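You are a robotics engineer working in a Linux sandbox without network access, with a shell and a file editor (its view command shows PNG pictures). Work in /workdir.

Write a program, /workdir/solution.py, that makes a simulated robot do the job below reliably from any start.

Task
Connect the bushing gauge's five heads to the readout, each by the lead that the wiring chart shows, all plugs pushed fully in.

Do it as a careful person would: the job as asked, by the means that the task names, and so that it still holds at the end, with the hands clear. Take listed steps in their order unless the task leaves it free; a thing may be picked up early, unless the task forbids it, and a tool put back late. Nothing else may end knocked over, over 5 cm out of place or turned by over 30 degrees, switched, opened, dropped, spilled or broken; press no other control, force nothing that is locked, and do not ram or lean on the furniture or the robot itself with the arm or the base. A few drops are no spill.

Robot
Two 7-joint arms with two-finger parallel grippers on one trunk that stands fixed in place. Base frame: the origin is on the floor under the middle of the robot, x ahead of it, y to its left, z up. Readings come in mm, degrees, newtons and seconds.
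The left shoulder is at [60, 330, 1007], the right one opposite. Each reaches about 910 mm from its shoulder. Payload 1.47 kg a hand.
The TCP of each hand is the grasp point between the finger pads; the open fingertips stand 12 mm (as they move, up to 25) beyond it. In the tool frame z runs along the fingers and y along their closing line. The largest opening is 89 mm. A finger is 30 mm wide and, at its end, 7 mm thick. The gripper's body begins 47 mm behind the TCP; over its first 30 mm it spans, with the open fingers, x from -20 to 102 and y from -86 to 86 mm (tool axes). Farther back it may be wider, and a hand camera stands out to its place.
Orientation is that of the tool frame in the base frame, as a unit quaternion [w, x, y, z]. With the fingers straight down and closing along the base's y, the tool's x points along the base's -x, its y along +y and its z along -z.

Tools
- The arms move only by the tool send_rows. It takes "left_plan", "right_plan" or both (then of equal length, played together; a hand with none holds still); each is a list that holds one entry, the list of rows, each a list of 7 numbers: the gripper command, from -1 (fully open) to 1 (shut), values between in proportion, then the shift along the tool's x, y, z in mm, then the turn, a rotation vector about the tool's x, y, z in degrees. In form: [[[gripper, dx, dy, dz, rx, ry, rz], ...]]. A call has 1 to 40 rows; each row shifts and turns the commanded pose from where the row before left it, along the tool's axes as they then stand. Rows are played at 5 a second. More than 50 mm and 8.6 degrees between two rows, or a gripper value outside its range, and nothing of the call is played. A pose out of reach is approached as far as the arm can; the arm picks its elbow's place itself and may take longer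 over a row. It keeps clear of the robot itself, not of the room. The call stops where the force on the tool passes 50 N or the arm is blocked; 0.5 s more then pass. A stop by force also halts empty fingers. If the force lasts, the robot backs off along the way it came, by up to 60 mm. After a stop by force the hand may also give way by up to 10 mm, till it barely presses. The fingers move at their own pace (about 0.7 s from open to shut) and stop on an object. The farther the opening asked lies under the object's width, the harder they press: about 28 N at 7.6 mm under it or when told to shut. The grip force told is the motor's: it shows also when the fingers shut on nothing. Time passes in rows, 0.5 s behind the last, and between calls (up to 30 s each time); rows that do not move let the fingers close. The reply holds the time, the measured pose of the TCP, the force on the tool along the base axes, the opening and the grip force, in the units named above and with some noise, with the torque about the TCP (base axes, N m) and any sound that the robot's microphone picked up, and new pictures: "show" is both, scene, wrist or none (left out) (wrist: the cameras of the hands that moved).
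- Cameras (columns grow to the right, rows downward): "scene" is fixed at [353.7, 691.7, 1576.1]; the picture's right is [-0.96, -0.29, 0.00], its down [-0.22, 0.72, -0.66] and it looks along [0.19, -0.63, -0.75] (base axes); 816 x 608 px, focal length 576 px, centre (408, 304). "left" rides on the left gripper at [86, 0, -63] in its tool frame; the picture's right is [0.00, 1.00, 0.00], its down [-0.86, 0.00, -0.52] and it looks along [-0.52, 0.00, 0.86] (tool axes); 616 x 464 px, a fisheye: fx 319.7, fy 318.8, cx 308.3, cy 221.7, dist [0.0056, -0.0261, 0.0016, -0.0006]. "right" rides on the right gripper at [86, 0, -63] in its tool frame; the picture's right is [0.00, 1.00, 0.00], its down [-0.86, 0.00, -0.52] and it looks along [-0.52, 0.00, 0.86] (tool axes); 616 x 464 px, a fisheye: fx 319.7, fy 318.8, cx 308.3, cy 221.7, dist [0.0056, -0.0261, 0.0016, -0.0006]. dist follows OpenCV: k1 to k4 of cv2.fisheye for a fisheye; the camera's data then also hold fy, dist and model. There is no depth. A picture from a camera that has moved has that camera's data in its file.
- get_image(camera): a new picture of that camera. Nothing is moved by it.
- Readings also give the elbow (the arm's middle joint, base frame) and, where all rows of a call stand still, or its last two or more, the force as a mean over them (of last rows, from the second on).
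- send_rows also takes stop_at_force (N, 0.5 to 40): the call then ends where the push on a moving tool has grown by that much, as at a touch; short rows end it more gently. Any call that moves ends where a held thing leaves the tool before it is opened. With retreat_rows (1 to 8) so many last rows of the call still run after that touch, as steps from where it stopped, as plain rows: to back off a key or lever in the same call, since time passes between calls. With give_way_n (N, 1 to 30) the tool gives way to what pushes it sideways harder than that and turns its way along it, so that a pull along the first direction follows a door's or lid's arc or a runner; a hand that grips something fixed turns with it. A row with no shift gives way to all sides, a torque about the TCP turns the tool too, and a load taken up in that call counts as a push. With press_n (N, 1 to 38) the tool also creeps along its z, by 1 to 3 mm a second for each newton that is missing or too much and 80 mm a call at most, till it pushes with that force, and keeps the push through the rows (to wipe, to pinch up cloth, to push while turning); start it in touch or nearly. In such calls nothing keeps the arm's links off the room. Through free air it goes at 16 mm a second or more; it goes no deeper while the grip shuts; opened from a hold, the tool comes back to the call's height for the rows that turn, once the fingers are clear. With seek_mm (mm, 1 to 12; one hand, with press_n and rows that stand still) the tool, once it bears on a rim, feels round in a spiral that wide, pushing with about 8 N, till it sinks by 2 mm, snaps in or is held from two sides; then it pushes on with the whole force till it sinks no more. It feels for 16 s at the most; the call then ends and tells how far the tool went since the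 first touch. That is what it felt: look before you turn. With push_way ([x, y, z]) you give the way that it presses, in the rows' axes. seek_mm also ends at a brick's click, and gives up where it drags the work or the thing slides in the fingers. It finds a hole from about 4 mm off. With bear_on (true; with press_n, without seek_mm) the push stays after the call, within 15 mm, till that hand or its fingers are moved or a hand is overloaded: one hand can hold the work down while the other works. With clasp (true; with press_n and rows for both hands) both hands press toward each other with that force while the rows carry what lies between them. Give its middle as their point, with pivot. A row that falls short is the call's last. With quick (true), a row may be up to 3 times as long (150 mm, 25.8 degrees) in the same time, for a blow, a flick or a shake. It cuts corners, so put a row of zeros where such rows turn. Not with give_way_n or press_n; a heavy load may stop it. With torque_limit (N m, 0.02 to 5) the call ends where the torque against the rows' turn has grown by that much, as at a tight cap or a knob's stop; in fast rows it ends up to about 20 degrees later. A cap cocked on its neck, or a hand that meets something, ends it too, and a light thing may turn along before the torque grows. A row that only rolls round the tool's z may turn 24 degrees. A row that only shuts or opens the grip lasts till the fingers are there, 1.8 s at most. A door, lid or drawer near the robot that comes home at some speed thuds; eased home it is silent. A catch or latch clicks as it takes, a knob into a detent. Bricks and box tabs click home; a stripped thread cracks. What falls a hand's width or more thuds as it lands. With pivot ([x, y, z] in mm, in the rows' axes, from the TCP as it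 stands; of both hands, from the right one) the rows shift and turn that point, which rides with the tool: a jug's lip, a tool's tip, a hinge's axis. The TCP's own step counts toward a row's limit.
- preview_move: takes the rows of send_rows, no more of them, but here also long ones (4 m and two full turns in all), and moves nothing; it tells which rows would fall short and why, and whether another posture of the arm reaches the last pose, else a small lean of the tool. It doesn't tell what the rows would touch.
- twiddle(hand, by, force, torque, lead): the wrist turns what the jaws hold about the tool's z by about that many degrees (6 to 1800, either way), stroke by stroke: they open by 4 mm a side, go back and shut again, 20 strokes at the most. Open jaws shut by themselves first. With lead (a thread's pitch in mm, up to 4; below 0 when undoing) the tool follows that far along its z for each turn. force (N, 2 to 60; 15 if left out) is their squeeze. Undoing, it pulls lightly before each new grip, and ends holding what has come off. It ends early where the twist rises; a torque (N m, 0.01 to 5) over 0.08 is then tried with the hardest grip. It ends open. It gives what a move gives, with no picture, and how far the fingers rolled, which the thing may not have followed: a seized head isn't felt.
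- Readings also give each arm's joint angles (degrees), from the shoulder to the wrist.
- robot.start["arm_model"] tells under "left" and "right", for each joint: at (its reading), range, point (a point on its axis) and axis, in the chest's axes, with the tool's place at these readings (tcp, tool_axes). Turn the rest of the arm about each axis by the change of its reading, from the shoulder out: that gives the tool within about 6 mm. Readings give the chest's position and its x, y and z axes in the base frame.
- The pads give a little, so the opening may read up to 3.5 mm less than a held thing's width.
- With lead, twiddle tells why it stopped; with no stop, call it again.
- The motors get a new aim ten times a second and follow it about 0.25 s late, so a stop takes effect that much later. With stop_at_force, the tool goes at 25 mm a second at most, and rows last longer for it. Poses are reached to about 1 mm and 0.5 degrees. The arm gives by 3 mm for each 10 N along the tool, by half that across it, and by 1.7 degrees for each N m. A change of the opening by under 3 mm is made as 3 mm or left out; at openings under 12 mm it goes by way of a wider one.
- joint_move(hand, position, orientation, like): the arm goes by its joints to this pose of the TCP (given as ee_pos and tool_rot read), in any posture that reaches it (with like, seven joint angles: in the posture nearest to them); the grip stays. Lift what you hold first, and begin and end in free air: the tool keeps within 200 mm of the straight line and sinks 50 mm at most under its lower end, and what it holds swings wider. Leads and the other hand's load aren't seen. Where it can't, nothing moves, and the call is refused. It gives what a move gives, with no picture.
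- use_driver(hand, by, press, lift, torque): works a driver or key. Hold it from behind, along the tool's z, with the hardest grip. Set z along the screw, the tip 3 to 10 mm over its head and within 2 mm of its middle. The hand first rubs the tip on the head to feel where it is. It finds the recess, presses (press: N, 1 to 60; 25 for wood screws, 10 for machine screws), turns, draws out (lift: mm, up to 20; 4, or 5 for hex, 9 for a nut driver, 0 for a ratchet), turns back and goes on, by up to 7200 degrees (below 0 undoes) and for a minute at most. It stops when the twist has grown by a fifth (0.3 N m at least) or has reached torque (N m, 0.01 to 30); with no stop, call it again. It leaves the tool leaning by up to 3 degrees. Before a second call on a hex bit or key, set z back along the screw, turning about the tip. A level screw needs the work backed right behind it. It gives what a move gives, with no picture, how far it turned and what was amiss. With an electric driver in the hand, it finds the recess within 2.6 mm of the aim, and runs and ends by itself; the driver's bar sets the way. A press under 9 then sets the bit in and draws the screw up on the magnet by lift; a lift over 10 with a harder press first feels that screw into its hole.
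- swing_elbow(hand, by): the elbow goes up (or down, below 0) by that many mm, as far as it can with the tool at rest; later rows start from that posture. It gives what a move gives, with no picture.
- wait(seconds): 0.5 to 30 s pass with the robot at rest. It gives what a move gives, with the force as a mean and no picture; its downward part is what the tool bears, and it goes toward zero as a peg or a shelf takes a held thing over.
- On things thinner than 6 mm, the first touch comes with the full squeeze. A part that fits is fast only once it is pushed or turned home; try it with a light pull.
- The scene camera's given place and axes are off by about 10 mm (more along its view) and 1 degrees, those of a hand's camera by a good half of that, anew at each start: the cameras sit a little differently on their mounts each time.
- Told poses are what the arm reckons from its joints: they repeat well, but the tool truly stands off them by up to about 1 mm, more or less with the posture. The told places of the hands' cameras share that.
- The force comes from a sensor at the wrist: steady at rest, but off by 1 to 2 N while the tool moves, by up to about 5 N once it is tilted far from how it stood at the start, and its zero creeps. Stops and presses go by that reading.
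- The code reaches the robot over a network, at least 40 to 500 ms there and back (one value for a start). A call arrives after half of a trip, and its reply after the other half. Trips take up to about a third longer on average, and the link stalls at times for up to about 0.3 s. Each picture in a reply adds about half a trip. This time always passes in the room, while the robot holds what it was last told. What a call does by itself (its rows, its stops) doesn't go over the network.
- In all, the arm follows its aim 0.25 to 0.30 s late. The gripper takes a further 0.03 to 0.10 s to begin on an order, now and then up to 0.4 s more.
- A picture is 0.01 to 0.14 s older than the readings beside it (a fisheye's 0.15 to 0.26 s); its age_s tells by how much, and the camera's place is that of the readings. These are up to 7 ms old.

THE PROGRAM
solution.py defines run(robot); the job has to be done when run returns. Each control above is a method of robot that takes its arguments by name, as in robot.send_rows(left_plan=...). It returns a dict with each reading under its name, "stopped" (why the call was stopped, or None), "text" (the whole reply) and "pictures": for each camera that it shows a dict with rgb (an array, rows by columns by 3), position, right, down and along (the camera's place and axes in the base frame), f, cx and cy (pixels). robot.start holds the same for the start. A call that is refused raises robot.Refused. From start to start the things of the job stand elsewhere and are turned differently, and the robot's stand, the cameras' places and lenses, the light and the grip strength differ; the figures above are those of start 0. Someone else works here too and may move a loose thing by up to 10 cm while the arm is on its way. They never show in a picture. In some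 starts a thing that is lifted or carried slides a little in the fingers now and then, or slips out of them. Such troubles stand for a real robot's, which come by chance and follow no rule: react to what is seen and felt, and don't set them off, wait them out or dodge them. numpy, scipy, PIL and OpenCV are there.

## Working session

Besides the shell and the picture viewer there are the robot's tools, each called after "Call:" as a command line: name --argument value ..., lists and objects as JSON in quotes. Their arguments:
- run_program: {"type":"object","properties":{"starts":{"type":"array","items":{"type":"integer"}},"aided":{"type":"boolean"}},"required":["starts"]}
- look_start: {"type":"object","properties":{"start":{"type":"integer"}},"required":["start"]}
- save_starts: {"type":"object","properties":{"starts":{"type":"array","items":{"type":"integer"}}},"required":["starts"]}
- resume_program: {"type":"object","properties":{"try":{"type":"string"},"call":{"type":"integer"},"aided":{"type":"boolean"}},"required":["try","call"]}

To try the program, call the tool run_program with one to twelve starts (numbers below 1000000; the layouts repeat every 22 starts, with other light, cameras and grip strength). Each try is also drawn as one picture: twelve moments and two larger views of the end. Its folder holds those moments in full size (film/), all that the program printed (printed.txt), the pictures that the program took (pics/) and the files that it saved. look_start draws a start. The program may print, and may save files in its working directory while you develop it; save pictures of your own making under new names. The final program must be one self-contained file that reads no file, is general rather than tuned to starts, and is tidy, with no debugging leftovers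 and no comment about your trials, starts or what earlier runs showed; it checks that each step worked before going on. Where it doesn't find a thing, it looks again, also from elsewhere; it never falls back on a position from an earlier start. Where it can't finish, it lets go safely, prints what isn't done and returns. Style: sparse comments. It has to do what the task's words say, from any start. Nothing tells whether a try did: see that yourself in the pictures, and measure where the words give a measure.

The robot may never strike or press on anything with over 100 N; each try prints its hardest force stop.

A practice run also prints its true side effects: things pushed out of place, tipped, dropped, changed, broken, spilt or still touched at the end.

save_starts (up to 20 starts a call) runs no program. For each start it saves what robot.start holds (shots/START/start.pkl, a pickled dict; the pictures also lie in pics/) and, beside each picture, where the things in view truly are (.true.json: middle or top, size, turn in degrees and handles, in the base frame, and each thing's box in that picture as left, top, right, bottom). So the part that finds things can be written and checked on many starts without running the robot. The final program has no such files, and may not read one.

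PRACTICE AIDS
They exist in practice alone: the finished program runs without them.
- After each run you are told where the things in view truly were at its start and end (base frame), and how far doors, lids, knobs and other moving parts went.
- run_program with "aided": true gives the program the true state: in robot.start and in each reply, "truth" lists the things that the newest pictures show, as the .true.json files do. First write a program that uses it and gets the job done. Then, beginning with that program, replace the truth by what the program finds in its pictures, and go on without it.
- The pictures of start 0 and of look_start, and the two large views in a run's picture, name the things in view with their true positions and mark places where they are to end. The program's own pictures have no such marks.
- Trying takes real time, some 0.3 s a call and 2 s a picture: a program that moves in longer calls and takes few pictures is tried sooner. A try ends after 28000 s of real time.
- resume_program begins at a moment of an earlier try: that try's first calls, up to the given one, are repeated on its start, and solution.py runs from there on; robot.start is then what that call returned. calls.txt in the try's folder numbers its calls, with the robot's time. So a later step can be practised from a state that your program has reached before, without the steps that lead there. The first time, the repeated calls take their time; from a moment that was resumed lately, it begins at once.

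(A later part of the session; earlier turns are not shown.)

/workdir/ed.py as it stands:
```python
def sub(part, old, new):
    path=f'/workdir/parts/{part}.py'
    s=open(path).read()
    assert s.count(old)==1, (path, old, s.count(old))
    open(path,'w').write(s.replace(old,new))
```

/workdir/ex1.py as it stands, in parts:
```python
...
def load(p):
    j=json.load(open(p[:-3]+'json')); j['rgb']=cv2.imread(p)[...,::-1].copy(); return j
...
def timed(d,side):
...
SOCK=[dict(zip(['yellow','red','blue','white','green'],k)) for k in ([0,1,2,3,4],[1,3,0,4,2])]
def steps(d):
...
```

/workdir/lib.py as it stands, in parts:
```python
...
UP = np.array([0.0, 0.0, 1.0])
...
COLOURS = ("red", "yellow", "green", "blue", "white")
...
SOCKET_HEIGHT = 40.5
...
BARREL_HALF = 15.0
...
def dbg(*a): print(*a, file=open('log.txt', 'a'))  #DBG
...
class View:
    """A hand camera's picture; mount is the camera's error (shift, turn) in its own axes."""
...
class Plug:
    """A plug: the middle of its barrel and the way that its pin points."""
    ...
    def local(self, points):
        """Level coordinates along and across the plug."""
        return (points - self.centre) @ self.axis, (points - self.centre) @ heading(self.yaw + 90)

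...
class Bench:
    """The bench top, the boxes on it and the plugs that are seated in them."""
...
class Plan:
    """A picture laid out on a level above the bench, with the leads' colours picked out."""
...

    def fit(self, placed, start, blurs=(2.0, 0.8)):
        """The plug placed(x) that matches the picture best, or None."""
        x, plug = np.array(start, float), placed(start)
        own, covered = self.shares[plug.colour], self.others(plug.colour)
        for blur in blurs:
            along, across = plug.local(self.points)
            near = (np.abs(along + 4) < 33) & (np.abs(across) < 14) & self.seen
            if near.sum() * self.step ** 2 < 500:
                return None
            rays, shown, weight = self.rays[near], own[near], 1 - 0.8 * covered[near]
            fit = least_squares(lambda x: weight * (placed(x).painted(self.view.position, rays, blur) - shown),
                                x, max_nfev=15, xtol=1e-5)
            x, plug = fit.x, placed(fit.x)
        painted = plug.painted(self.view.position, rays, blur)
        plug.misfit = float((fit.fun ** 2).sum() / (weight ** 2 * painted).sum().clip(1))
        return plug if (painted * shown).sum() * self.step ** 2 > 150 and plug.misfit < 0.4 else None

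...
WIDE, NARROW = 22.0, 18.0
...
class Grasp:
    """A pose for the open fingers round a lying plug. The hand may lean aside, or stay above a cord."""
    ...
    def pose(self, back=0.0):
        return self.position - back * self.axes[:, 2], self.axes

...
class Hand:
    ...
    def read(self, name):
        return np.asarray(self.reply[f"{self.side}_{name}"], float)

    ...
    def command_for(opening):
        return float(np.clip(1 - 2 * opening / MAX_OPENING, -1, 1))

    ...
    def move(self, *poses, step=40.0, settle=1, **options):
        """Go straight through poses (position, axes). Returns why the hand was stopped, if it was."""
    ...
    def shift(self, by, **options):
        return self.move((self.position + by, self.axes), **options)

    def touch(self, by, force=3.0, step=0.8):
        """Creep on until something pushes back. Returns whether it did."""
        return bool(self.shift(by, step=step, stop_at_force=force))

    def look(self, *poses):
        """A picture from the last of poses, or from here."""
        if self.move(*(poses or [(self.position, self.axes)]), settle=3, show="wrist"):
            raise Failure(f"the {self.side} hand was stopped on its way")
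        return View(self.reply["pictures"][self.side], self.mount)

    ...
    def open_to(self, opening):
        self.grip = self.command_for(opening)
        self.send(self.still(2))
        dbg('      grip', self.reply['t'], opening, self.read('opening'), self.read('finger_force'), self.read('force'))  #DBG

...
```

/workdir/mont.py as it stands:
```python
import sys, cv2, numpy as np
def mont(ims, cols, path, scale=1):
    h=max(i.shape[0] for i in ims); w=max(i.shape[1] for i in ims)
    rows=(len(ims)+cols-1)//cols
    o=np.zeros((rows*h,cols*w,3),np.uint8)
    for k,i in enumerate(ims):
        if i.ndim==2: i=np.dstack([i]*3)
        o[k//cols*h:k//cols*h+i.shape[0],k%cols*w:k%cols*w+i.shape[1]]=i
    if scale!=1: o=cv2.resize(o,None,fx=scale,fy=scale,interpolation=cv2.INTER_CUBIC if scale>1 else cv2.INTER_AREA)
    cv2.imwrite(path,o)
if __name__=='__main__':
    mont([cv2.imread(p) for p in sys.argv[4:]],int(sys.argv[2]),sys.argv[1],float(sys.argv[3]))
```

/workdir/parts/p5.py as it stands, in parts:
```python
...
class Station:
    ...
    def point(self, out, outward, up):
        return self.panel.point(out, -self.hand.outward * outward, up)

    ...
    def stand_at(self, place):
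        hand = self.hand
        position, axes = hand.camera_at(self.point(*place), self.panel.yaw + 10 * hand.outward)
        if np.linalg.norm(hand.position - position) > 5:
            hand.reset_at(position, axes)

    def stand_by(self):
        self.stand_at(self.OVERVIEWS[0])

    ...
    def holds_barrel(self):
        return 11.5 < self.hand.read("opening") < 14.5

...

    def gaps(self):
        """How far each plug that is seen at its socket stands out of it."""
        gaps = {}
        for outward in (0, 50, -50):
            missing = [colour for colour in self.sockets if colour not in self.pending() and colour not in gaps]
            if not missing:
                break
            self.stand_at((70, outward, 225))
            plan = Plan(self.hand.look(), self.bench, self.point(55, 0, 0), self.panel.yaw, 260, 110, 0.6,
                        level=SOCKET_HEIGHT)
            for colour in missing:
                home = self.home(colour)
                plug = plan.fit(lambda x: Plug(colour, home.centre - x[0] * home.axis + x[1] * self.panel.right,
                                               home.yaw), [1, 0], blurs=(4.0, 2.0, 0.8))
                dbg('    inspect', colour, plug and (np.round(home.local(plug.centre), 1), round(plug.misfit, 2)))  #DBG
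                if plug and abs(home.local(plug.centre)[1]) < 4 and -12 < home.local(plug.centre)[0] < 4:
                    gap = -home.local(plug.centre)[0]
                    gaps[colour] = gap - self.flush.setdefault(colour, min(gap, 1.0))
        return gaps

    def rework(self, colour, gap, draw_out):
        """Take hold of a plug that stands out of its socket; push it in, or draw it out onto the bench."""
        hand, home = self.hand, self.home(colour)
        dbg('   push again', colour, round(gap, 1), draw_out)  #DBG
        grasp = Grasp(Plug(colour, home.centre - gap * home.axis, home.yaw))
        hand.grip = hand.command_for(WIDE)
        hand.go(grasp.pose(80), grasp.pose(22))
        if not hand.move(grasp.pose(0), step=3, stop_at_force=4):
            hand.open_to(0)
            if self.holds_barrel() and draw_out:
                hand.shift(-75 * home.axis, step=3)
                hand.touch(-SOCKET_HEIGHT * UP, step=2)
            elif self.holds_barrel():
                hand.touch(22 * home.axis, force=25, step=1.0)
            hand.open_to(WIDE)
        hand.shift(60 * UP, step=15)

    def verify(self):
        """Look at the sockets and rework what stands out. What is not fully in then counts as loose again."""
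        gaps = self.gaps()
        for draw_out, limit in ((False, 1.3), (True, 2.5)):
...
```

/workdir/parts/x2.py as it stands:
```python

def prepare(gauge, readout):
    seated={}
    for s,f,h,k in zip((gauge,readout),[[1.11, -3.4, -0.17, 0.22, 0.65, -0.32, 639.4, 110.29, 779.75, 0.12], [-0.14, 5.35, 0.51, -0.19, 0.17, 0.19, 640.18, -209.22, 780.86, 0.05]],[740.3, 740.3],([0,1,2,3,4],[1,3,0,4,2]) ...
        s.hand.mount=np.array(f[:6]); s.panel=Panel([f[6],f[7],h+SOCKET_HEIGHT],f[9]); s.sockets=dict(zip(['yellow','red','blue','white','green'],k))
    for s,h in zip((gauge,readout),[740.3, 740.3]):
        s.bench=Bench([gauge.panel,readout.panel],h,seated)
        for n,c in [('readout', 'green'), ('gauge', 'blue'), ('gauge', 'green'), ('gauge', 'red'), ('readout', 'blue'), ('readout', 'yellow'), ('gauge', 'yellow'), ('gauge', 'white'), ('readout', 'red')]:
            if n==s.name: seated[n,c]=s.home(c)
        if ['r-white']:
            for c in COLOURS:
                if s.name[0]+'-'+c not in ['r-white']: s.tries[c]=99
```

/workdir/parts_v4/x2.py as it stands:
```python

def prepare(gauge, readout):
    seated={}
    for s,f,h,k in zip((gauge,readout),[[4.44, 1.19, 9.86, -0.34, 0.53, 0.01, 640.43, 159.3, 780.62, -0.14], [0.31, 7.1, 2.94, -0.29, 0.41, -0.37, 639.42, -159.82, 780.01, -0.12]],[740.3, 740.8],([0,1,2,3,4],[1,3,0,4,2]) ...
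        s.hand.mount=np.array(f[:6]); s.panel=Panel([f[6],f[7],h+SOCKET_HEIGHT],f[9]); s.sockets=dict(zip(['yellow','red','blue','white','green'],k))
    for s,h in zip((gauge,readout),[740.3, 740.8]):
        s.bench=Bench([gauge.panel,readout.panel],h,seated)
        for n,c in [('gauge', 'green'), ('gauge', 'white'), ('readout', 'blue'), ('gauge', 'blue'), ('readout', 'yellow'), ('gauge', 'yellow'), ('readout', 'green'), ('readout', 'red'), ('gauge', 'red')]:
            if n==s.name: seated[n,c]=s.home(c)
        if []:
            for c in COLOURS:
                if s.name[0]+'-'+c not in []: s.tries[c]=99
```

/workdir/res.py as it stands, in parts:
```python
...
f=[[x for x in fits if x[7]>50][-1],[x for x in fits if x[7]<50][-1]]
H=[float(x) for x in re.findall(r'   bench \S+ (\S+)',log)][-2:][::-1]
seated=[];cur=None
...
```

```bash
cd /workdir && cat parts/p2b.py parts/p1.py | head -260; cat pt.py
```

```text
# ---------------------------------------------------------------- grasps

GRIP_OFFSET = -8.0  # fingers this far back on the barrel stay clear of the box when the plug is home
FINGER_HALF_WIDTH = 15.0
FINGER_THICKNESS = 7.0
WIDE, NARROW = 22.0, 18.0
PARTING = (15.5, 28.0, 40.0)  # openings by which the fingers work their way down between cords


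def hand_hull(opening):
    """Points on the outside of the gripper, in tool axes."""
    back = np.arange(0.0, 73.0, 4.0)
    half = opening / 2 + np.interp(back, [0, 55, 59, 72], [FINGER_THICKNESS, 37, 47, 52])
    fingers = [(x, side * y, FINGER_REACH - b) for b, y in zip(back, half) for side in (-1, 1) for x in (-15, 0, 15)]
    body = [(x, side * y, -45) for x, y in ((-20, 45), (20, 45), (60, 30), (102, 28)) for side in (-1, 0, 1)]
    return np.array(fingers + body)


class Grasp:
    """A pose for the open fingers round a lying plug. The hand may lean aside, or stay above a cord."""

    def __init__(self, plug, offset=GRIP_OFFSET, lean=0.0, opening=WIDE, raised=0.0):
        self.plug, self.offset, self.lean, self.opening, self.raised = plug, offset, lean, opening, raised
        self.axes = attitude(plug.yaw, 0, lean)
        self.tips = max(raised, (opening / 2 + FINGER_THICKNESS) * abs(np.sin(np.radians(lean))))
        self.depth = (BARREL_RADIUS - self.tips) / np.cos(np.radians(lean))
        self.position = plug.centre + offset * plug.axis + (self.depth - FINGER_REACH) * self.axes[:, 2]
        self.firm = self.depth > 4.5 and abs(offset - GRIP_OFFSET) < 3

    def on(self, plug):
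        return Grasp(plug, self.offset, self.lean, self.opening, self.raised)

    def pose(self, back=0.0):
        return self.position - back * self.axes[:, 2], self.axes

    def clearance(self, bench):
        hull = self.position + hand_hull(self.opening) @ self.axes.T
        way_in = hull[:6] - np.arange(5, 50, 5)[:, None, None] * self.axes[:, 2]
        return bench.clearance(np.concatenate([hull, way_in.reshape(-1, 3)]))

    def footprint(self, inner=1.0, outer=None):
        """Points on the level of the plug that the fingers land on and sweep over, or a band of them on each side."""
        along = self.offset + np.arange(-FINGER_HALF_WIDTH - 1, FINGER_HALF_WIDTH + 2)
        across = np.arange(inner, outer or self.opening / 2 + FINGER_THICKNESS + 1.5)
        across = np.r_[-across, across]
        return self.plug.centre + along[:, None, None] * self.plug.axis + across[:, None] * heading(self.plug.yaw + 90)


class Clutter:
    """The cords and the other plugs that lie round a plug or on it."""

    def __init__(self, plan, plug):
        self.plan = plan
        along, across = plug.local(plan.points)
        itself = (along > -50) & (along < PIN_END + 4) & (np.abs(across) < BARREL_RADIUS + 4)
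        self.near = (along > -80) & (along < PIN_END) & (np.abs(across) < np.where(along < BOOT_END, 8, 18))
        self.cords, self.plugs = np.zeros_like(itself), np.zeros_like(itself)
        for colour in COLOURS:
            patches = ndimage.label((plan.shares[colour] > 0.5) & ~(itself & (colour == plug.colour)))[0]
            self.cords |= (patches > 0) & np.isin(patches, patches[~itself])  # what is all on the plug is a glint
            for other in plan.plugs(colour):
                if np.linalg.norm(other.centre - plug.centre) > 10:
                    self.plugs |= other.distance(plan.points) < 0

    def area(self, layer, points):
        return float(self.plan.at(layer, points).sum())

    def entangles(self, colours):
        """Whether a cord of one of these colours lies at the plug or across its cord close behind it."""
        cords = self.cords & self.near
        return any((self.plan.shares[colour][cords] > 0.5).sum() * self.plan.step ** 2 > 12 for colour in colours)


def least_lean(plug, offset, opening, bench, limit):
    """The most upright grasp that keeps the hand off the boxes and the seated plugs, or None."""
    for lean in sorted(np.arange(-limit, limit + 1, 2.5), key=abs):
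        grasp = Grasp(plug, offset, lean, opening)
        if grasp.clearance(bench) > (3 if abs(lean) < 15 else 1.5):
            return grasp
    return None


def choose_grasp(clutter, plug, bench):
    """The best way to take hold of a lying plug, or None."""
    options = []
    for offset, opening in itertools.product((GRIP_OFFSET, -4, -12, 0, -16, 5, -20, 10, 15, 19), (WIDE, NARROW)):
        grasp = least_lean(plug, offset, opening, bench, 10 if opening == WIDE else 22.5)
        if grasp is None:
            continue
        cost = 0.1 * abs(offset - GRIP_OFFSET) + 0.005 * grasp.lean ** 2 + 0.1 * (WIDE - opening)
        cost += 0.5 * clutter.area(clutter.plugs, grasp.footprint())
        # a cord on the barrel's flank can be wiped aside, one across its top hardly
        cost += 0.04 * clutter.area(clutter.cords, grasp.footprint(0.5, BARREL_RADIUS + 1))
        cost += 0.7 * clutter.area(clutter.cords, grasp.footprint(0.5, 2))
        cords = clutter.area(clutter.cords, grasp.footprint())
        if cords > 6:
            if abs(grasp.lean) > 10:
                continue
            cost += 2 + 0.002 * cords
            grasp = Grasp(plug, offset, grasp.lean, opening, CORD_THICKNESS)
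        options.append((cost, grasp))
    cost, grasp = min(options, key=lambda option: option[0], default=(np.inf, None))
    if grasp: dbg('   grasp', plug.centre.round(1), round(plug.yaw), 'cost', round(cost, 1), 'off', grasp.offset, 'lean', grasp.lean, grasp.opening, grasp.raised)  #DBG
    return grasp if cost < 15 else None


def choose_roll(plug, bench):
    """Where shut fingertips can roll a plug away from a box: their pose and their stroke, or None."""
    ways = [heading(bench.panels[0].yaw + turn) for turn in (180, 90, -90)]
    way = max(ways, key=lambda way: bench.box_distance(plug.centre + 10 * way))
    distance = bench.box_distance(plug.centre)
    if distance > 65 or abs(way @ plug.axis) > 0.75:
        return None
    axes = attitude(yaw_of(-way))
    for lead in np.arange(-11.0, 14.5, 0.5):
        position = plug.centre + lead * way + (BARREL_RADIUS + FINGER_REACH) * UP
        stroke = 2 * (FINGER_HALF_WIDTH + 2 - lead) * way  # a rolling barrel goes half as far as the fingers
        hull = position + hand_hull(0) @ axes.T
        if bench.clearance(hull + np.linspace(0, 1, 6)[:, None, None] * stroke) > np.clip(distance - 7, 1, 4):
            return position, axes, stroke
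    return None


def choose_pinch(plan, allowed, colour, end, bench, misses):
    """A clear place to pinch a lead's cord near its loose end, and the way along the cord to that end."""
    own = plan.shares[colour]
    inside = ndimage.distance_transform_edt(own > 0.5) * plan.step
    from_barrel = ndimage.distance_transform_edt(np.pad(inside < 5, 1))[1:-1, 1:-1] * plan.step
    middle = allowed & (inside > 1.2) & (inside > ndimage.maximum_filter(inside, 5) - 0.3) & (from_barrel > 25)
    middle &= (np.linalg.norm(plan.points - end, axis=2) < 300) & (bench.ahead_of_boxes(plan.points) < bench.FRONT - 15)
    others = np.maximum(plan.others(colour), from_barrel < 8)
    ways = np.array([heading(yaw) for yaw in range(0, 180, 6)])
    options = []
    for point in plan.points[middle][::max(1, middle.sum() // 80)]:
        straight = plan.at(own, point + np.arange(-14, 15, 2)[:, None, None] * ways).mean(0)
        way = ways[straight.argmax()] * np.copysign(1, ways[straight.argmax()] @ (end - point))
        for turn in (0, 180):
            stand_in = Plug(colour, [*point[:2], bench.height + BARREL_RADIUS], yaw_of(way) + turn)
            grasp = least_lean(stand_in, 0, NARROW, bench, 5)
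            if grasp and straight.max() > 0.7:
                cost = 0.03 * np.linalg.norm(point - end) + 0.005 * turn
                cost += 3 * sum(np.linalg.norm(point - miss) < 25 for miss in misses)
                cost += 0.03 * (plan.at(others, grasp.footprint()).sum() + plan.at(own, grasp.footprint(8)).sum())
                options.append((cost, grasp, way))
    if not options:
        raise Failure(f"the {colour} cord cannot be pinched")
    return min(options, key=lambda option: option[0])[1:]


def clear_spot(clutter, plug, bench, natural_yaw):
    """A place nearby where the plug can lie free, so that upright fingers get a firm grip."""
    plan = clutter.plan
    room = plan.room(clutter.cords | clutter.plugs)
    spots = []
    for turn in (0, -20, 20, -40, 40):
        yaw = plug.yaw + turn
        centres = grid(plug.centre, heading(yaw), heading(yaw + 90), 180, 220, 5).reshape(-1, 3)
        centres = centres[(bench.box_distance(centres) > 50) & (bench.ahead_of_boxes(centres) < bench.FRONT - 30)]
        free = plan.at(room, centres[:, None] + np.arange(-30, 21, 5)[:, None] * heading(yaw)).min(1)
        shift = centres - plug.centre
        cost = (0.02 * np.linalg.norm(shift, axis=1) + 0.02 * (shift @ plug.axis).clip(0) + 0.02 * abs(turn)
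                + 0.005 * abs(wrap(yaw - natural_yaw)) + 0.3 * (28 - free).clip(0) + 0.5 * (20 - free).clip(0)
                + 0.05 * (bench.ahead_of_boxes(centres) - bench.FRONT + 70).clip(0))
        spots += [(c, centre, yaw) for c, centre in zip(cost, centres)]
    for _, centre, yaw in sorted(spots, key=lambda spot: spot[0]):
        spot = Plug(plug.colour, centre, yaw)
        if Grasp(spot).clearance(bench) > 8:
            return spot
    raise Failure(f"there is no clear place for the {plug.colour} plug")
"""Wire the bushing gauge's five heads to the readout as the wiring chart shows.

Lengths are in mm, angles in degrees and forces in N, all in the base frame.
"""
import contextlib
import itertools

import cv2
import numpy as np
from scipy import ndimage
from scipy.optimize import least_squares, linear_sum_assignment
from scipy.spatial.transform import Rotation

UP = np.array([0.0, 0.0, 1.0])
FINGERS_DOWN = np.diag([-1.0, 1.0, -1.0])
COLOURS = ("red", "yellow", "green", "blue", "white")

BENCH_HEIGHT = 740.0  # nominal; each hand feels for the true height
SOCKET_PITCH = 45.0
SOCKET_HEIGHT = 40.5
BARREL_RADIUS = 6.5
BARREL_HALF = 15.0
BOOT_END = -25.0  # along a plug, from the middle of its barrel
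PIN_END = 24.5
CORD_THICKNESS = 4.6
FINGER_REACH = 25.0  # fingertips beyond the TCP when nearly shut
MAX_OPENING = 89.0


def dbg(*a): print(*a, file=open('log.txt', 'a'))  #DBG
np.set_printoptions(suppress=True, linewidth=200)  #DBG
class Failure(Exception):
    """A step that did not work."""


def unit(v):
    return v / np.linalg.norm(v, axis=-1, keepdims=True)


def heading(yaw):
    return np.array([np.cos(np.radians(yaw)), np.sin(np.radians(yaw)), 0.0])


def yaw_of(v):
    return float(np.degrees(np.arctan2(v[1], v[0])))


def wrap(angle):
    return (angle + 180.0) % 360.0 - 180.0


def attitude(yaw=0.0, pitch=0.0, roll=0.0):
    """Tool axes: fingers down and camera behind, then rolled, pitched forward and yawed."""
    return Rotation.from_euler("ZYX", [yaw, -pitch, roll], degrees=True).as_matrix() @ FINGERS_DOWN


def disc(radius):
    y, x = np.ogrid[-int(radius):int(radius) + 1, -int(radius):int(radius) + 1]
    return (x * x + y * y <= radius * radius).astype(np.uint8)


# ---------------------------------------------------------------- pictures

class View:
    """A hand camera's picture; mount is the camera's error (shift, turn) in its own axes."""

    def __init__(self, picture, mount=np.zeros(6)):
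        self.picture = picture
        self.rgb = np.ascontiguousarray(picture["rgb"], np.float32)
        axes = np.array([picture["right"], picture["down"], picture["along"]], float).T
        self.position = np.asarray(picture["position"], float) + axes @ mount[:3]
        self.axes = axes @ Rotation.from_rotvec(mount[3:], degrees=True).as_matrix()
        self.focal = np.array([picture["f"], picture["fy"]])
        self.centre = np.array([picture["cx"], picture["cy"]])

    def project(self, points):
        p = (np.asarray(points, float) - self.position) @ self.axes
        radius = np.hypot(p[..., 0], p[..., 1]) + 1e-9
        angle = np.minimum(np.arctan2(radius, p[..., 2]), 1.5)
        k, a = self.picture["dist"], angle * angle
        bent = angle * (1 + a * (k[0] + a * (k[1] + a * (k[2] + a * k[3]))))
        return self.centre + self.focal * p[..., :2] * (bent / radius)[..., None]

    def sample(self, points):
        return cv2.remap(self.rgb, self.project(points).astype(np.float32), None, cv2.INTER_LINEAR)


def grid(centre, right, down, width, height, step):
    """Points on a rectangle in space, laid out like a picture."""
"""pt.py RUN t0 t1 side [cols scale]: montage of pictures taken between two times (debug build)"""
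import sys,glob,json,cv2,re,numpy as np
from mont import mont
d,t0,t1,side=sys.argv[1],float(sys.argv[2]),float(sys.argv[3]),sys.argv[4]
J=[l.split() for l in open(d+'/joints.txt')]
J=[(float(w[1]),np.array([float(x) for x in w[12:15]])) for w in J if w[0]==side]
ims=[];k=0
for p in sorted(glob.glob(f'{d}/pics/*_{side}.png')):
    j=json.load(open(p[:-3]+'json'))
    r,dn,al=(np.array(j[x]) for x in ('right','down','along'))
    x=-0.857*dn-0.515*al; z=-0.515*dn+0.857*al
    tcp=np.array(j['position'])-86*x+63*z
    m=[i for i in range(k,len(J)) if np.linalg.norm(J[i][1]-tcp)<1.5]
    if not m: continue
    k=m[0]+1; t=J[m[0]][0]
    if t0<=t<=t1:
        i=cv2.imread(p); cv2.putText(i,f'{p.split("/")[-1][:-4]} {t}',(150,455),0,0.7,(0,0,255),2); ims.append(i)
print(len(ims))
mont(ims[:12],int(sys.argv[5]) if len(sys.argv)>5 else 3,'v/a.png',float(sys.argv[6]) if len(sys.argv)>6 else 1)
```

View /workdir/v/a.png

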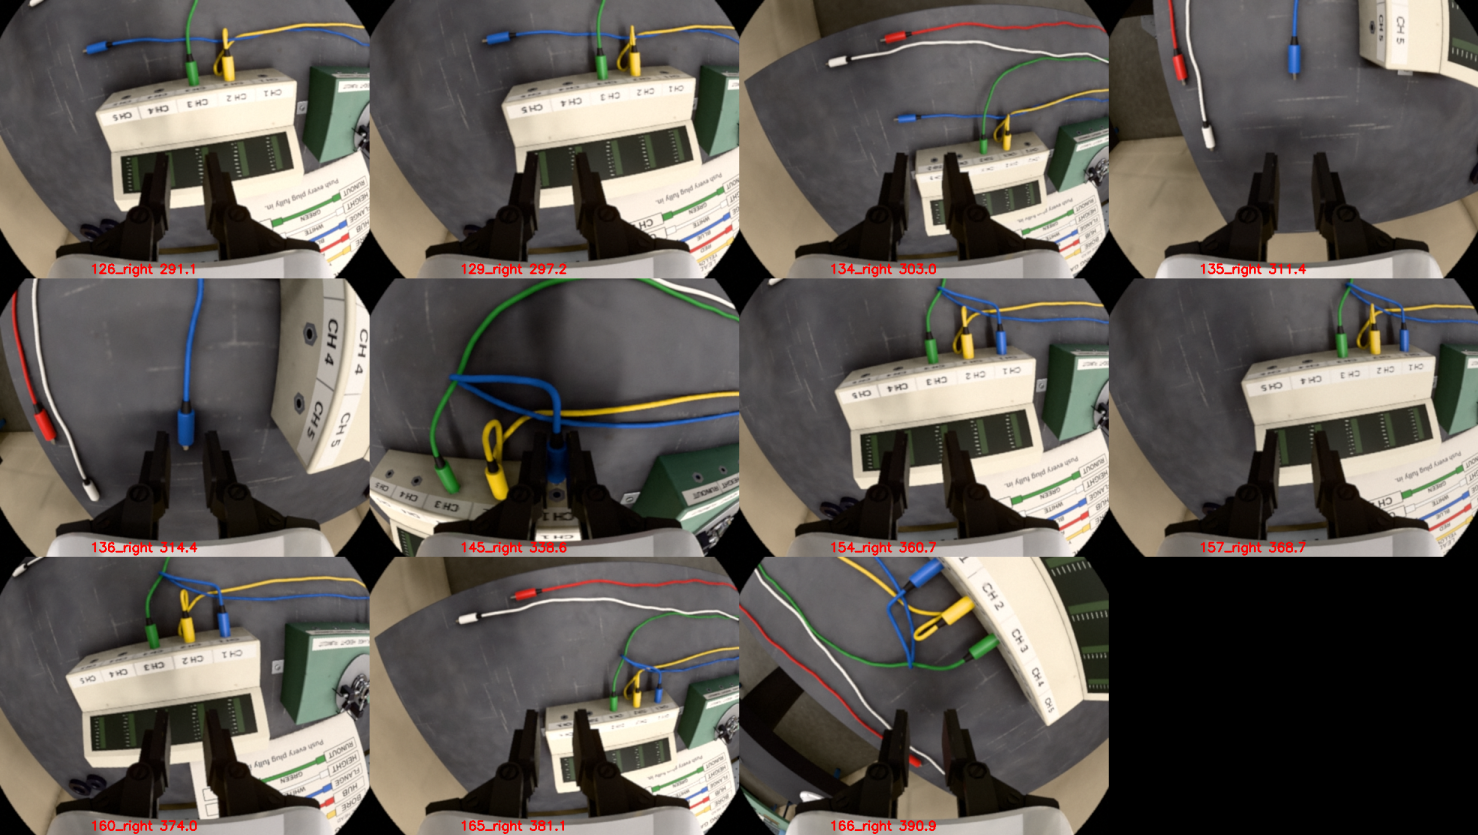

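```bash
cd /workdir && cp -r parts parts_v6 && cat > /tmp/e.py <<'EOF'
from ed import sub
sub('p2', '''    def fit(self, placed, start, blurs=(2.0, 0.8)):
        """The plug placed(x) that matches the picture best, or None."""''',
'''    def fit(self, placed, start, blurs=(2.0, 0.8), surplus=1.0):
        """The plug placed(x) that matches best, or None. Its own colour beside it counts against it by surplus."""''')
sub('p2', '''        plug.misfit = float((fit.fun ** 2).sum() / (weight ** 2 * painted).sum().clip(1))
''', '''        errors = np.maximum(fit.fun, -surplus * fit.fun)
        plug.misfit = float((errors ** 2).sum() / (weight ** 2 * painted).sum().clip(1))
''')
s=open('parts/p5.py').read()
i=s.index('    def gaps(self):')
s=s[:i]+'''    def gaps(self):
        """How far each plug that is seen at its socket stands out of it."""
        gaps = {}
        for outward in (0, 50, -50):
            missing = [colour for colour in self.sockets if self.tries[colour] and colour not in gaps]
            if not missing or outward and set(missing) <= set(self.pending()):
                break
            self.stand_at((70, outward, 225))
            plan = Plan(self.hand.look(), self.bench, self.point(55, 0, 0), self.panel.yaw, 260, 110, 0.6,
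                        level=SOCKET_HEIGHT)
            for colour in missing:
                home = self.home(colour)
                plug = plan.fit(lambda x: Plug(colour, home.centre - x[0] * home.axis + x[1] * self.panel.right,
                                               home.yaw), [1, 0], blurs=(4.0, 2.0, 0.8), surplus=0.4)
                dbg('    inspect', colour, plug and (np.round(home.local(plug.centre), 1), round(plug.misfit, 2)))  #DBG
                if plug and abs(home.local(plug.centre)[1]) < 4 and -12 < home.local(plug.centre)[0] < 4:
                    gap = -home.local(plug.centre)[0]
                    gaps[colour] = gap - self.flush.setdefault(colour, min(gap, 1.0))
        return gaps

    def rework(self, colour, gap, draw_out=False):
        """Take hold of a plug at its socket; push it in, or draw it out onto the bench. Returns whether it is there."""
        hand, home, there = self.hand, self.home(colour), False
        dbg('   push again', colour, round(gap, 1), draw_out)  #DBG
        grasp = Grasp(Plug(colour, home.centre - gap * home.axis, home.yaw))
        hand.grip = hand.command_for(WIDE)
        if not (hand.move(grasp.pose(80), grasp.pose(22)) or hand.move(grasp.pose(0), step=3, stop_at_force=4)):
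            hand.open_to(0)
            there = self.holds_barrel()
            if there and draw_out:
                hand.shift(-75 * home.axis, step=3)
                hand.touch(-SOCKET_HEIGHT * UP, step=2)
            elif there:
                there = hand.touch(22 * home.axis, force=25, step=1.0)
            hand.open_to(WIDE)
        hand.shift(60 * UP, step=15)
        return there

    def verify(self):
        """Look at the sockets and push again what is in doubt. What is still not fully in counts as loose."""
        gaps, pending = self.gaps(), self.pending()
        doubtful = [colour for colour in self.sockets
                    if (colour in gaps if colour in pending else gaps.get(colour, np.inf) > 1.3)]
        if doubtful:
            felt = {colour: 0.0 for colour in doubtful if self.rework(colour, gaps.get(colour, 0.0))}
            gaps = {**felt, **self.gaps()}
            for colour in doubtful:
                if gaps.get(colour, np.inf) <= 2.5 and (colour in felt or colour not in pending):
                    self.bench.seated[self.name, colour] = self.home(colour)
                    continue
                self.bench.seated.pop((self.name, colour), None)
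                if colour in gaps:
                    self.rework(colour, gaps[colour], draw_out=True)
        self.stand_by()
'''
open('parts/p5.py','w').write(s)
EOF
python /tmp/e.py && ./mk && cat res.py && cat ex1.py | head -60
```

```text
"""res.py RUN TIME: writes parts/x2.py with the state at TIME, prints the call to resume from"""
import sys,re,numpy as np
d,T=sys.argv[1],float(sys.argv[2])
log=open(d+'/log.txt').read()
fits=[[float(x) for x in m.split()] for m in re.findall(r'fit \[(.*?)\]',log,re.S)]
f=[[x for x in fits if x[7]>50][-1],[x for x in fits if x[7]<50][-1]]
H=[float(x) for x in re.findall(r'   bench \S+ (\S+)',log)][-2:][::-1]
seated=[];cur=None
for l in log.splitlines():
    if l.startswith('=='):
        w=l.split()
        if float(w[3])>=T-0.01: break
        cur=(w[1],w[2])
    if re.match(r'    (push|seek) .*True',l): seated.append(cur)
open('parts/x2.py','w').write(f'''
def prepare(gauge, readout):
    seated={{}}
    for s,f,h,k in zip((gauge,readout),{f},{H},([0,1,2,3,4],[1,3,0,4,2])):
        s.hand.mount=np.array(f[:6]); s.panel=Panel([f[6],f[7],h+SOCKET_HEIGHT],f[9]); s.sockets=dict(zip(['yellow','red','blue','white','green'],k))
    for s,h in zip((gauge,readout),{H}):
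        s.bench=Bench([gauge.panel,readout.panel],h,seated)
        for n,c in {seated}:
            if n==s.name: seated[n,c]=s.home(c)
        if {sys.argv[3:]}:
            for c in COLOURS:
                if s.name[0]+'-'+c not in {sys.argv[3:]}: s.tries[c]=99
''')
print(max(int(l.split()[0]) for l in open(d+'/calls.txt') if float(l.split()[1])<=T+0.06), seated)
"""extract, for every step of every run, the loose plugs and how cluttered they are"""
import sys,glob,json,cv2,re,pickle,ast,numpy as np
import lib
from lib import *
lib.dbg=lambda *a:None
def load(p):
    j=json.load(open(p[:-3]+'json')); j['rgb']=cv2.imread(p)[...,::-1].copy(); return j
def setup(d):
    log=open(d+'/log.txt').read()
    fits=[[float(x) for x in m.split()] for m in re.findall(r'fit \[(.*?)\]',log,re.S)]
    f=[[x for x in fits if x[7]>50][-1],[x for x in fits if x[7]<50][-1]]
    H=[float(x) for x in re.findall(r'   bench \S+ (\S+)',log)][-2:][::-1]
    panels=[Panel([x[6],x[7],h+SOCKET_HEIGHT],x[9]) for x,h in zip(f,H)]
    return log,f,H,panels
def timed(d,side):
    J=[l.split() for l in open(d+'/joints.txt')]
    J=[(float(w[1]),np.array([float(x) for x in w[12:15]])) for w in J if w[0]==side]
    out=[];k=0
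    for p in sorted(glob.glob(f'{d}/pics/*_{side}.png')):
        j=json.load(open(p[:-3]+'json'))
        r,dn,al=(np.array(j[x]) for x in ('right','down','along'))
        x=-0.857*dn-0.515*al; z=-0.515*dn+0.857*al
        tcp=np.array(j['position'])-86*x+63*z
        m=next((i for i in range(k,len(J)) if np.linalg.norm(J[i][1]-tcp)<1.5),None)
        if m is None: continue
        k=m+1; out.append((J[m][0],p,np.array(j['position'])))
    return out
SOCK=[dict(zip(['yellow','red','blue','white','green'],k)) for k in ([0,1,2,3,4],[1,3,0,4,2])]
def steps(d):
    log,f,H,panels=setup(d)
    L=log.splitlines(); S=[]; 
    for i,l in enumerate(L):
        if l.startswith('   order harm'):
            ends=ast.literal_eval(l[l.index('[('):])
            w=next(x for x in L[i:] if x.startswith('==')).split()
            nxt=next((k for k in range(i+3,len(L)) if L[k].startswith('==')),len(L))
            body='\n'.join(L[i:nxt])
            S.append(dict(ends={(s,c):(p,y) for s,c,p,y in ends},first=(w[1][0],w[2]),t=float(w[3]),
                          ok=bool(re.search(r'    (push|seek) .*True',body)),cost=[float(x) for x in re.findall(r'cost (\S+) off',body)],
                          fail=re.findall(r'FAILED (.*)',body),tug='   tug' in body))
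    return S,f,H,panels
if __name__=='__main__':
    try: D=pickle.load(open('steps.pkl','rb'))
    except FileNotFoundError: D={}
    for d in sys.argv[1:]:
        if d in D: continue
        try: S,f,H,panels=steps(d)
        except Exception as e: print(d,'skip',repr(e)); continue
        if len(S)<8: continue
        pics=[timed(d,'left'),timed(d,'right')]
        for s in S:
            s['clutter']={}; s['pic']={}
            for k,name in enumerate('gr'):
                eye=panels[k].point(220,-(1 if k==0 else -1)*70,260)
                c=[p for p in pics[k] if s['t']-40<p[0]<=s['t']+0.1 and np.linalg.norm(p[2]-eye)<12]
                mine=[e for e in s['ends'] if e[0]==name]
                if not c or not mine: continue
                s['pic'][name]=c[-1][1]
                view=View(load(c[-1][1]),np.array(f[k][:6])); bench=Bench(panels,H[k],{})
                for e in mine:
```

```bash
cd /workdir && sed -i 's/            if n==s.name: seated\[n,c\]=s.home(c)/            if n==s.name: seated[n,c]=s.home(c); s.tries[c]=1/' res.py && cat > ex7.py <<'EOF'
"""gap fits on all inspection pictures of runs: which colours are found, which are falsely found"""
import sys
from ex1 import *
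tot=bad=0; worst=[]; false=[]
for d in sys.argv[1:]:
    try: S,f,H,panels=steps(d)
    except Exception as e: print(d,'skip'); continue
    for k,side in enumerate(('left','right')):
        out=1 if k==0 else -1
        bench=Bench(panels,H[k],{}); P=panels[k]
        for t,p,pos in timed(d,side):
            if min(np.linalg.norm(pos-P.point(70,-out*o,225)) for o in (0,50,-50))>10: continue
            seated={s['first'][1] for s in S if s['t']<t and s['ok'] and s['first'][0]=='gr'[k]}
            plan=Plan(View(load(p),np.array(f[k][:6])),bench,P.point(55,0,0),P.yaw,260,110,0.6,level=SOCKET_HEIGHT)
            for c in COLOURS:
                home=Plug(c,P.sockets[SOCK[k][c]]-BARREL_HALF*P.inward,P.yaw)
                plug=plan.fit(lambda x: Plug(c,home.centre-x[0]*home.axis+x[1]*P.right,home.yaw),[1,0],blurs=(4.0,2.0,0.8),surplus=0.4)
                ok=bool(plug and abs(home.local(plug.centre)[1])<4 and -12<home.local(plug.centre)[0]<4)
                if c in seated:
                    tot+=1
                    if not ok: bad+=1; print('missed',p,c)
                    else: worst.append((round(plug.misfit,2),np.round(home.local(plug.centre),1).tolist(),p,c))
                elif ok: print('false',p,c,np.round(home.local(plug.centre),1),round(plug.misfit,2))
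print(tot,bad); print(*sorted(worst,reverse=True)[:8],sep='\n')
print(*sorted(worst,key=lambda w:w[1][0])[:4],sep='\n')
EOF
python ex7.py runs/040_start* 2>&1 | tail -30
```

```text
missed runs/040_start90/pics/121_right.png blue
missed runs/040_start90/pics/273_right.png green
504 2
(0.12, [1.3, 1.3], 'runs/040_start96/pics/227_right.png', 'white')
(0.1, [-0.7, -0.9], 'runs/040_start91/pics/160_right.png', 'yellow')
(0.09, [2.0, 0.1], 'runs/040_start96/pics/334_right.png', 'white')
(0.09, [-0.6, -0.7], 'runs/040_start91/pics/216_right.png', 'yellow')
(0.09, [-0.7, -0.6], 'runs/040_start91/pics/239_right.png', 'yellow')
(0.09, [-0.7, -0.6], 'runs/040_start91/pics/154_right.png', 'yellow')
(0.09, [-0.7, -0.9], 'runs/040_start91/pics/181_right.png', 'yellow')
(0.09, [-0.7, -0.9], 'runs/040_start91/pics/171_right.png', 'yellow')
(0.01, [-5.5, -0.1], 'runs/040_start91/pics/527_right.png', 'yellow')
(0.01, [-5.4, -0.1], 'runs/040_start91/pics/512_right.png', 'yellow')
(0.01, [-5.4, 0.0], 'runs/040_start91/pics/535_right.png', 'yellow')
(0.01, [-5.3, -0.4], 'runs/040_start91/pics/498_right.png', 'yellow')
```

```bash
cd /workdir && python -c "
import cv2
from mont import mont
mont([cv2.imread('runs/040_start90/pics/%s_right.png'%k) for k in ('121','273')],2,'v/a.png',1)"; python check.py runs/040_start90 | head -30
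```

```text
##### runs/040_start90
g-blue 98.8 (587,225,79) c0.5 o-8.0 l-10.0 r0.0 regrip ft6.2 i:b0.2
r-yellow 173.4 (617,-360,271) c0.7 o-4 l7.5 r0.0 regrip ft9.1 i:y-0.4
g-yellow 243.6 (614,226,103) c4.2 o5 l-22.5 r0.0 regrip ft14.7 i:y-0.1 i:b0.2
g-red 313.4 (432,176,97) ft7.5 i:y-0.2 i:r-0.1 i:b0.
r-blue 371.0 (568,-321,261) ft7.5 i:y-0.5 i:b-0.1
g-white 425.9 (571,318,83) ft7.8 i:y-0.3 i:r-0.1 i:b-0. i:w0.4
r-white 486.2 (524,-292,262) c0.4 o-8.0 l0.0 r0.0 ft9.2 i:y-0.1 i:b0.5 i:w0.3
r-red 537.2 (517,-340,288) ft9.4 i:y-0.3 i:r-0.3 i:b0.1 i:w-0.1
r-green 588.8 (421,-358,266) ft8.9 i:y-0.5 i:r-0.4 i:b-0.1 i:w-0.1 i:g-0.3
g-green 642.3 (482,224,82) ft7.9 i:y-0.4 i:r-0.2 i:b-0.2 i:w0.1 i:g-0.1 i:y-0.3 i:r-0.1 i:b-0.1 i:w0.3 i:g0.2 i:y-0.6 i:r-0.6 i:b-0.2 i:w-0.2 i:g-0.3
```

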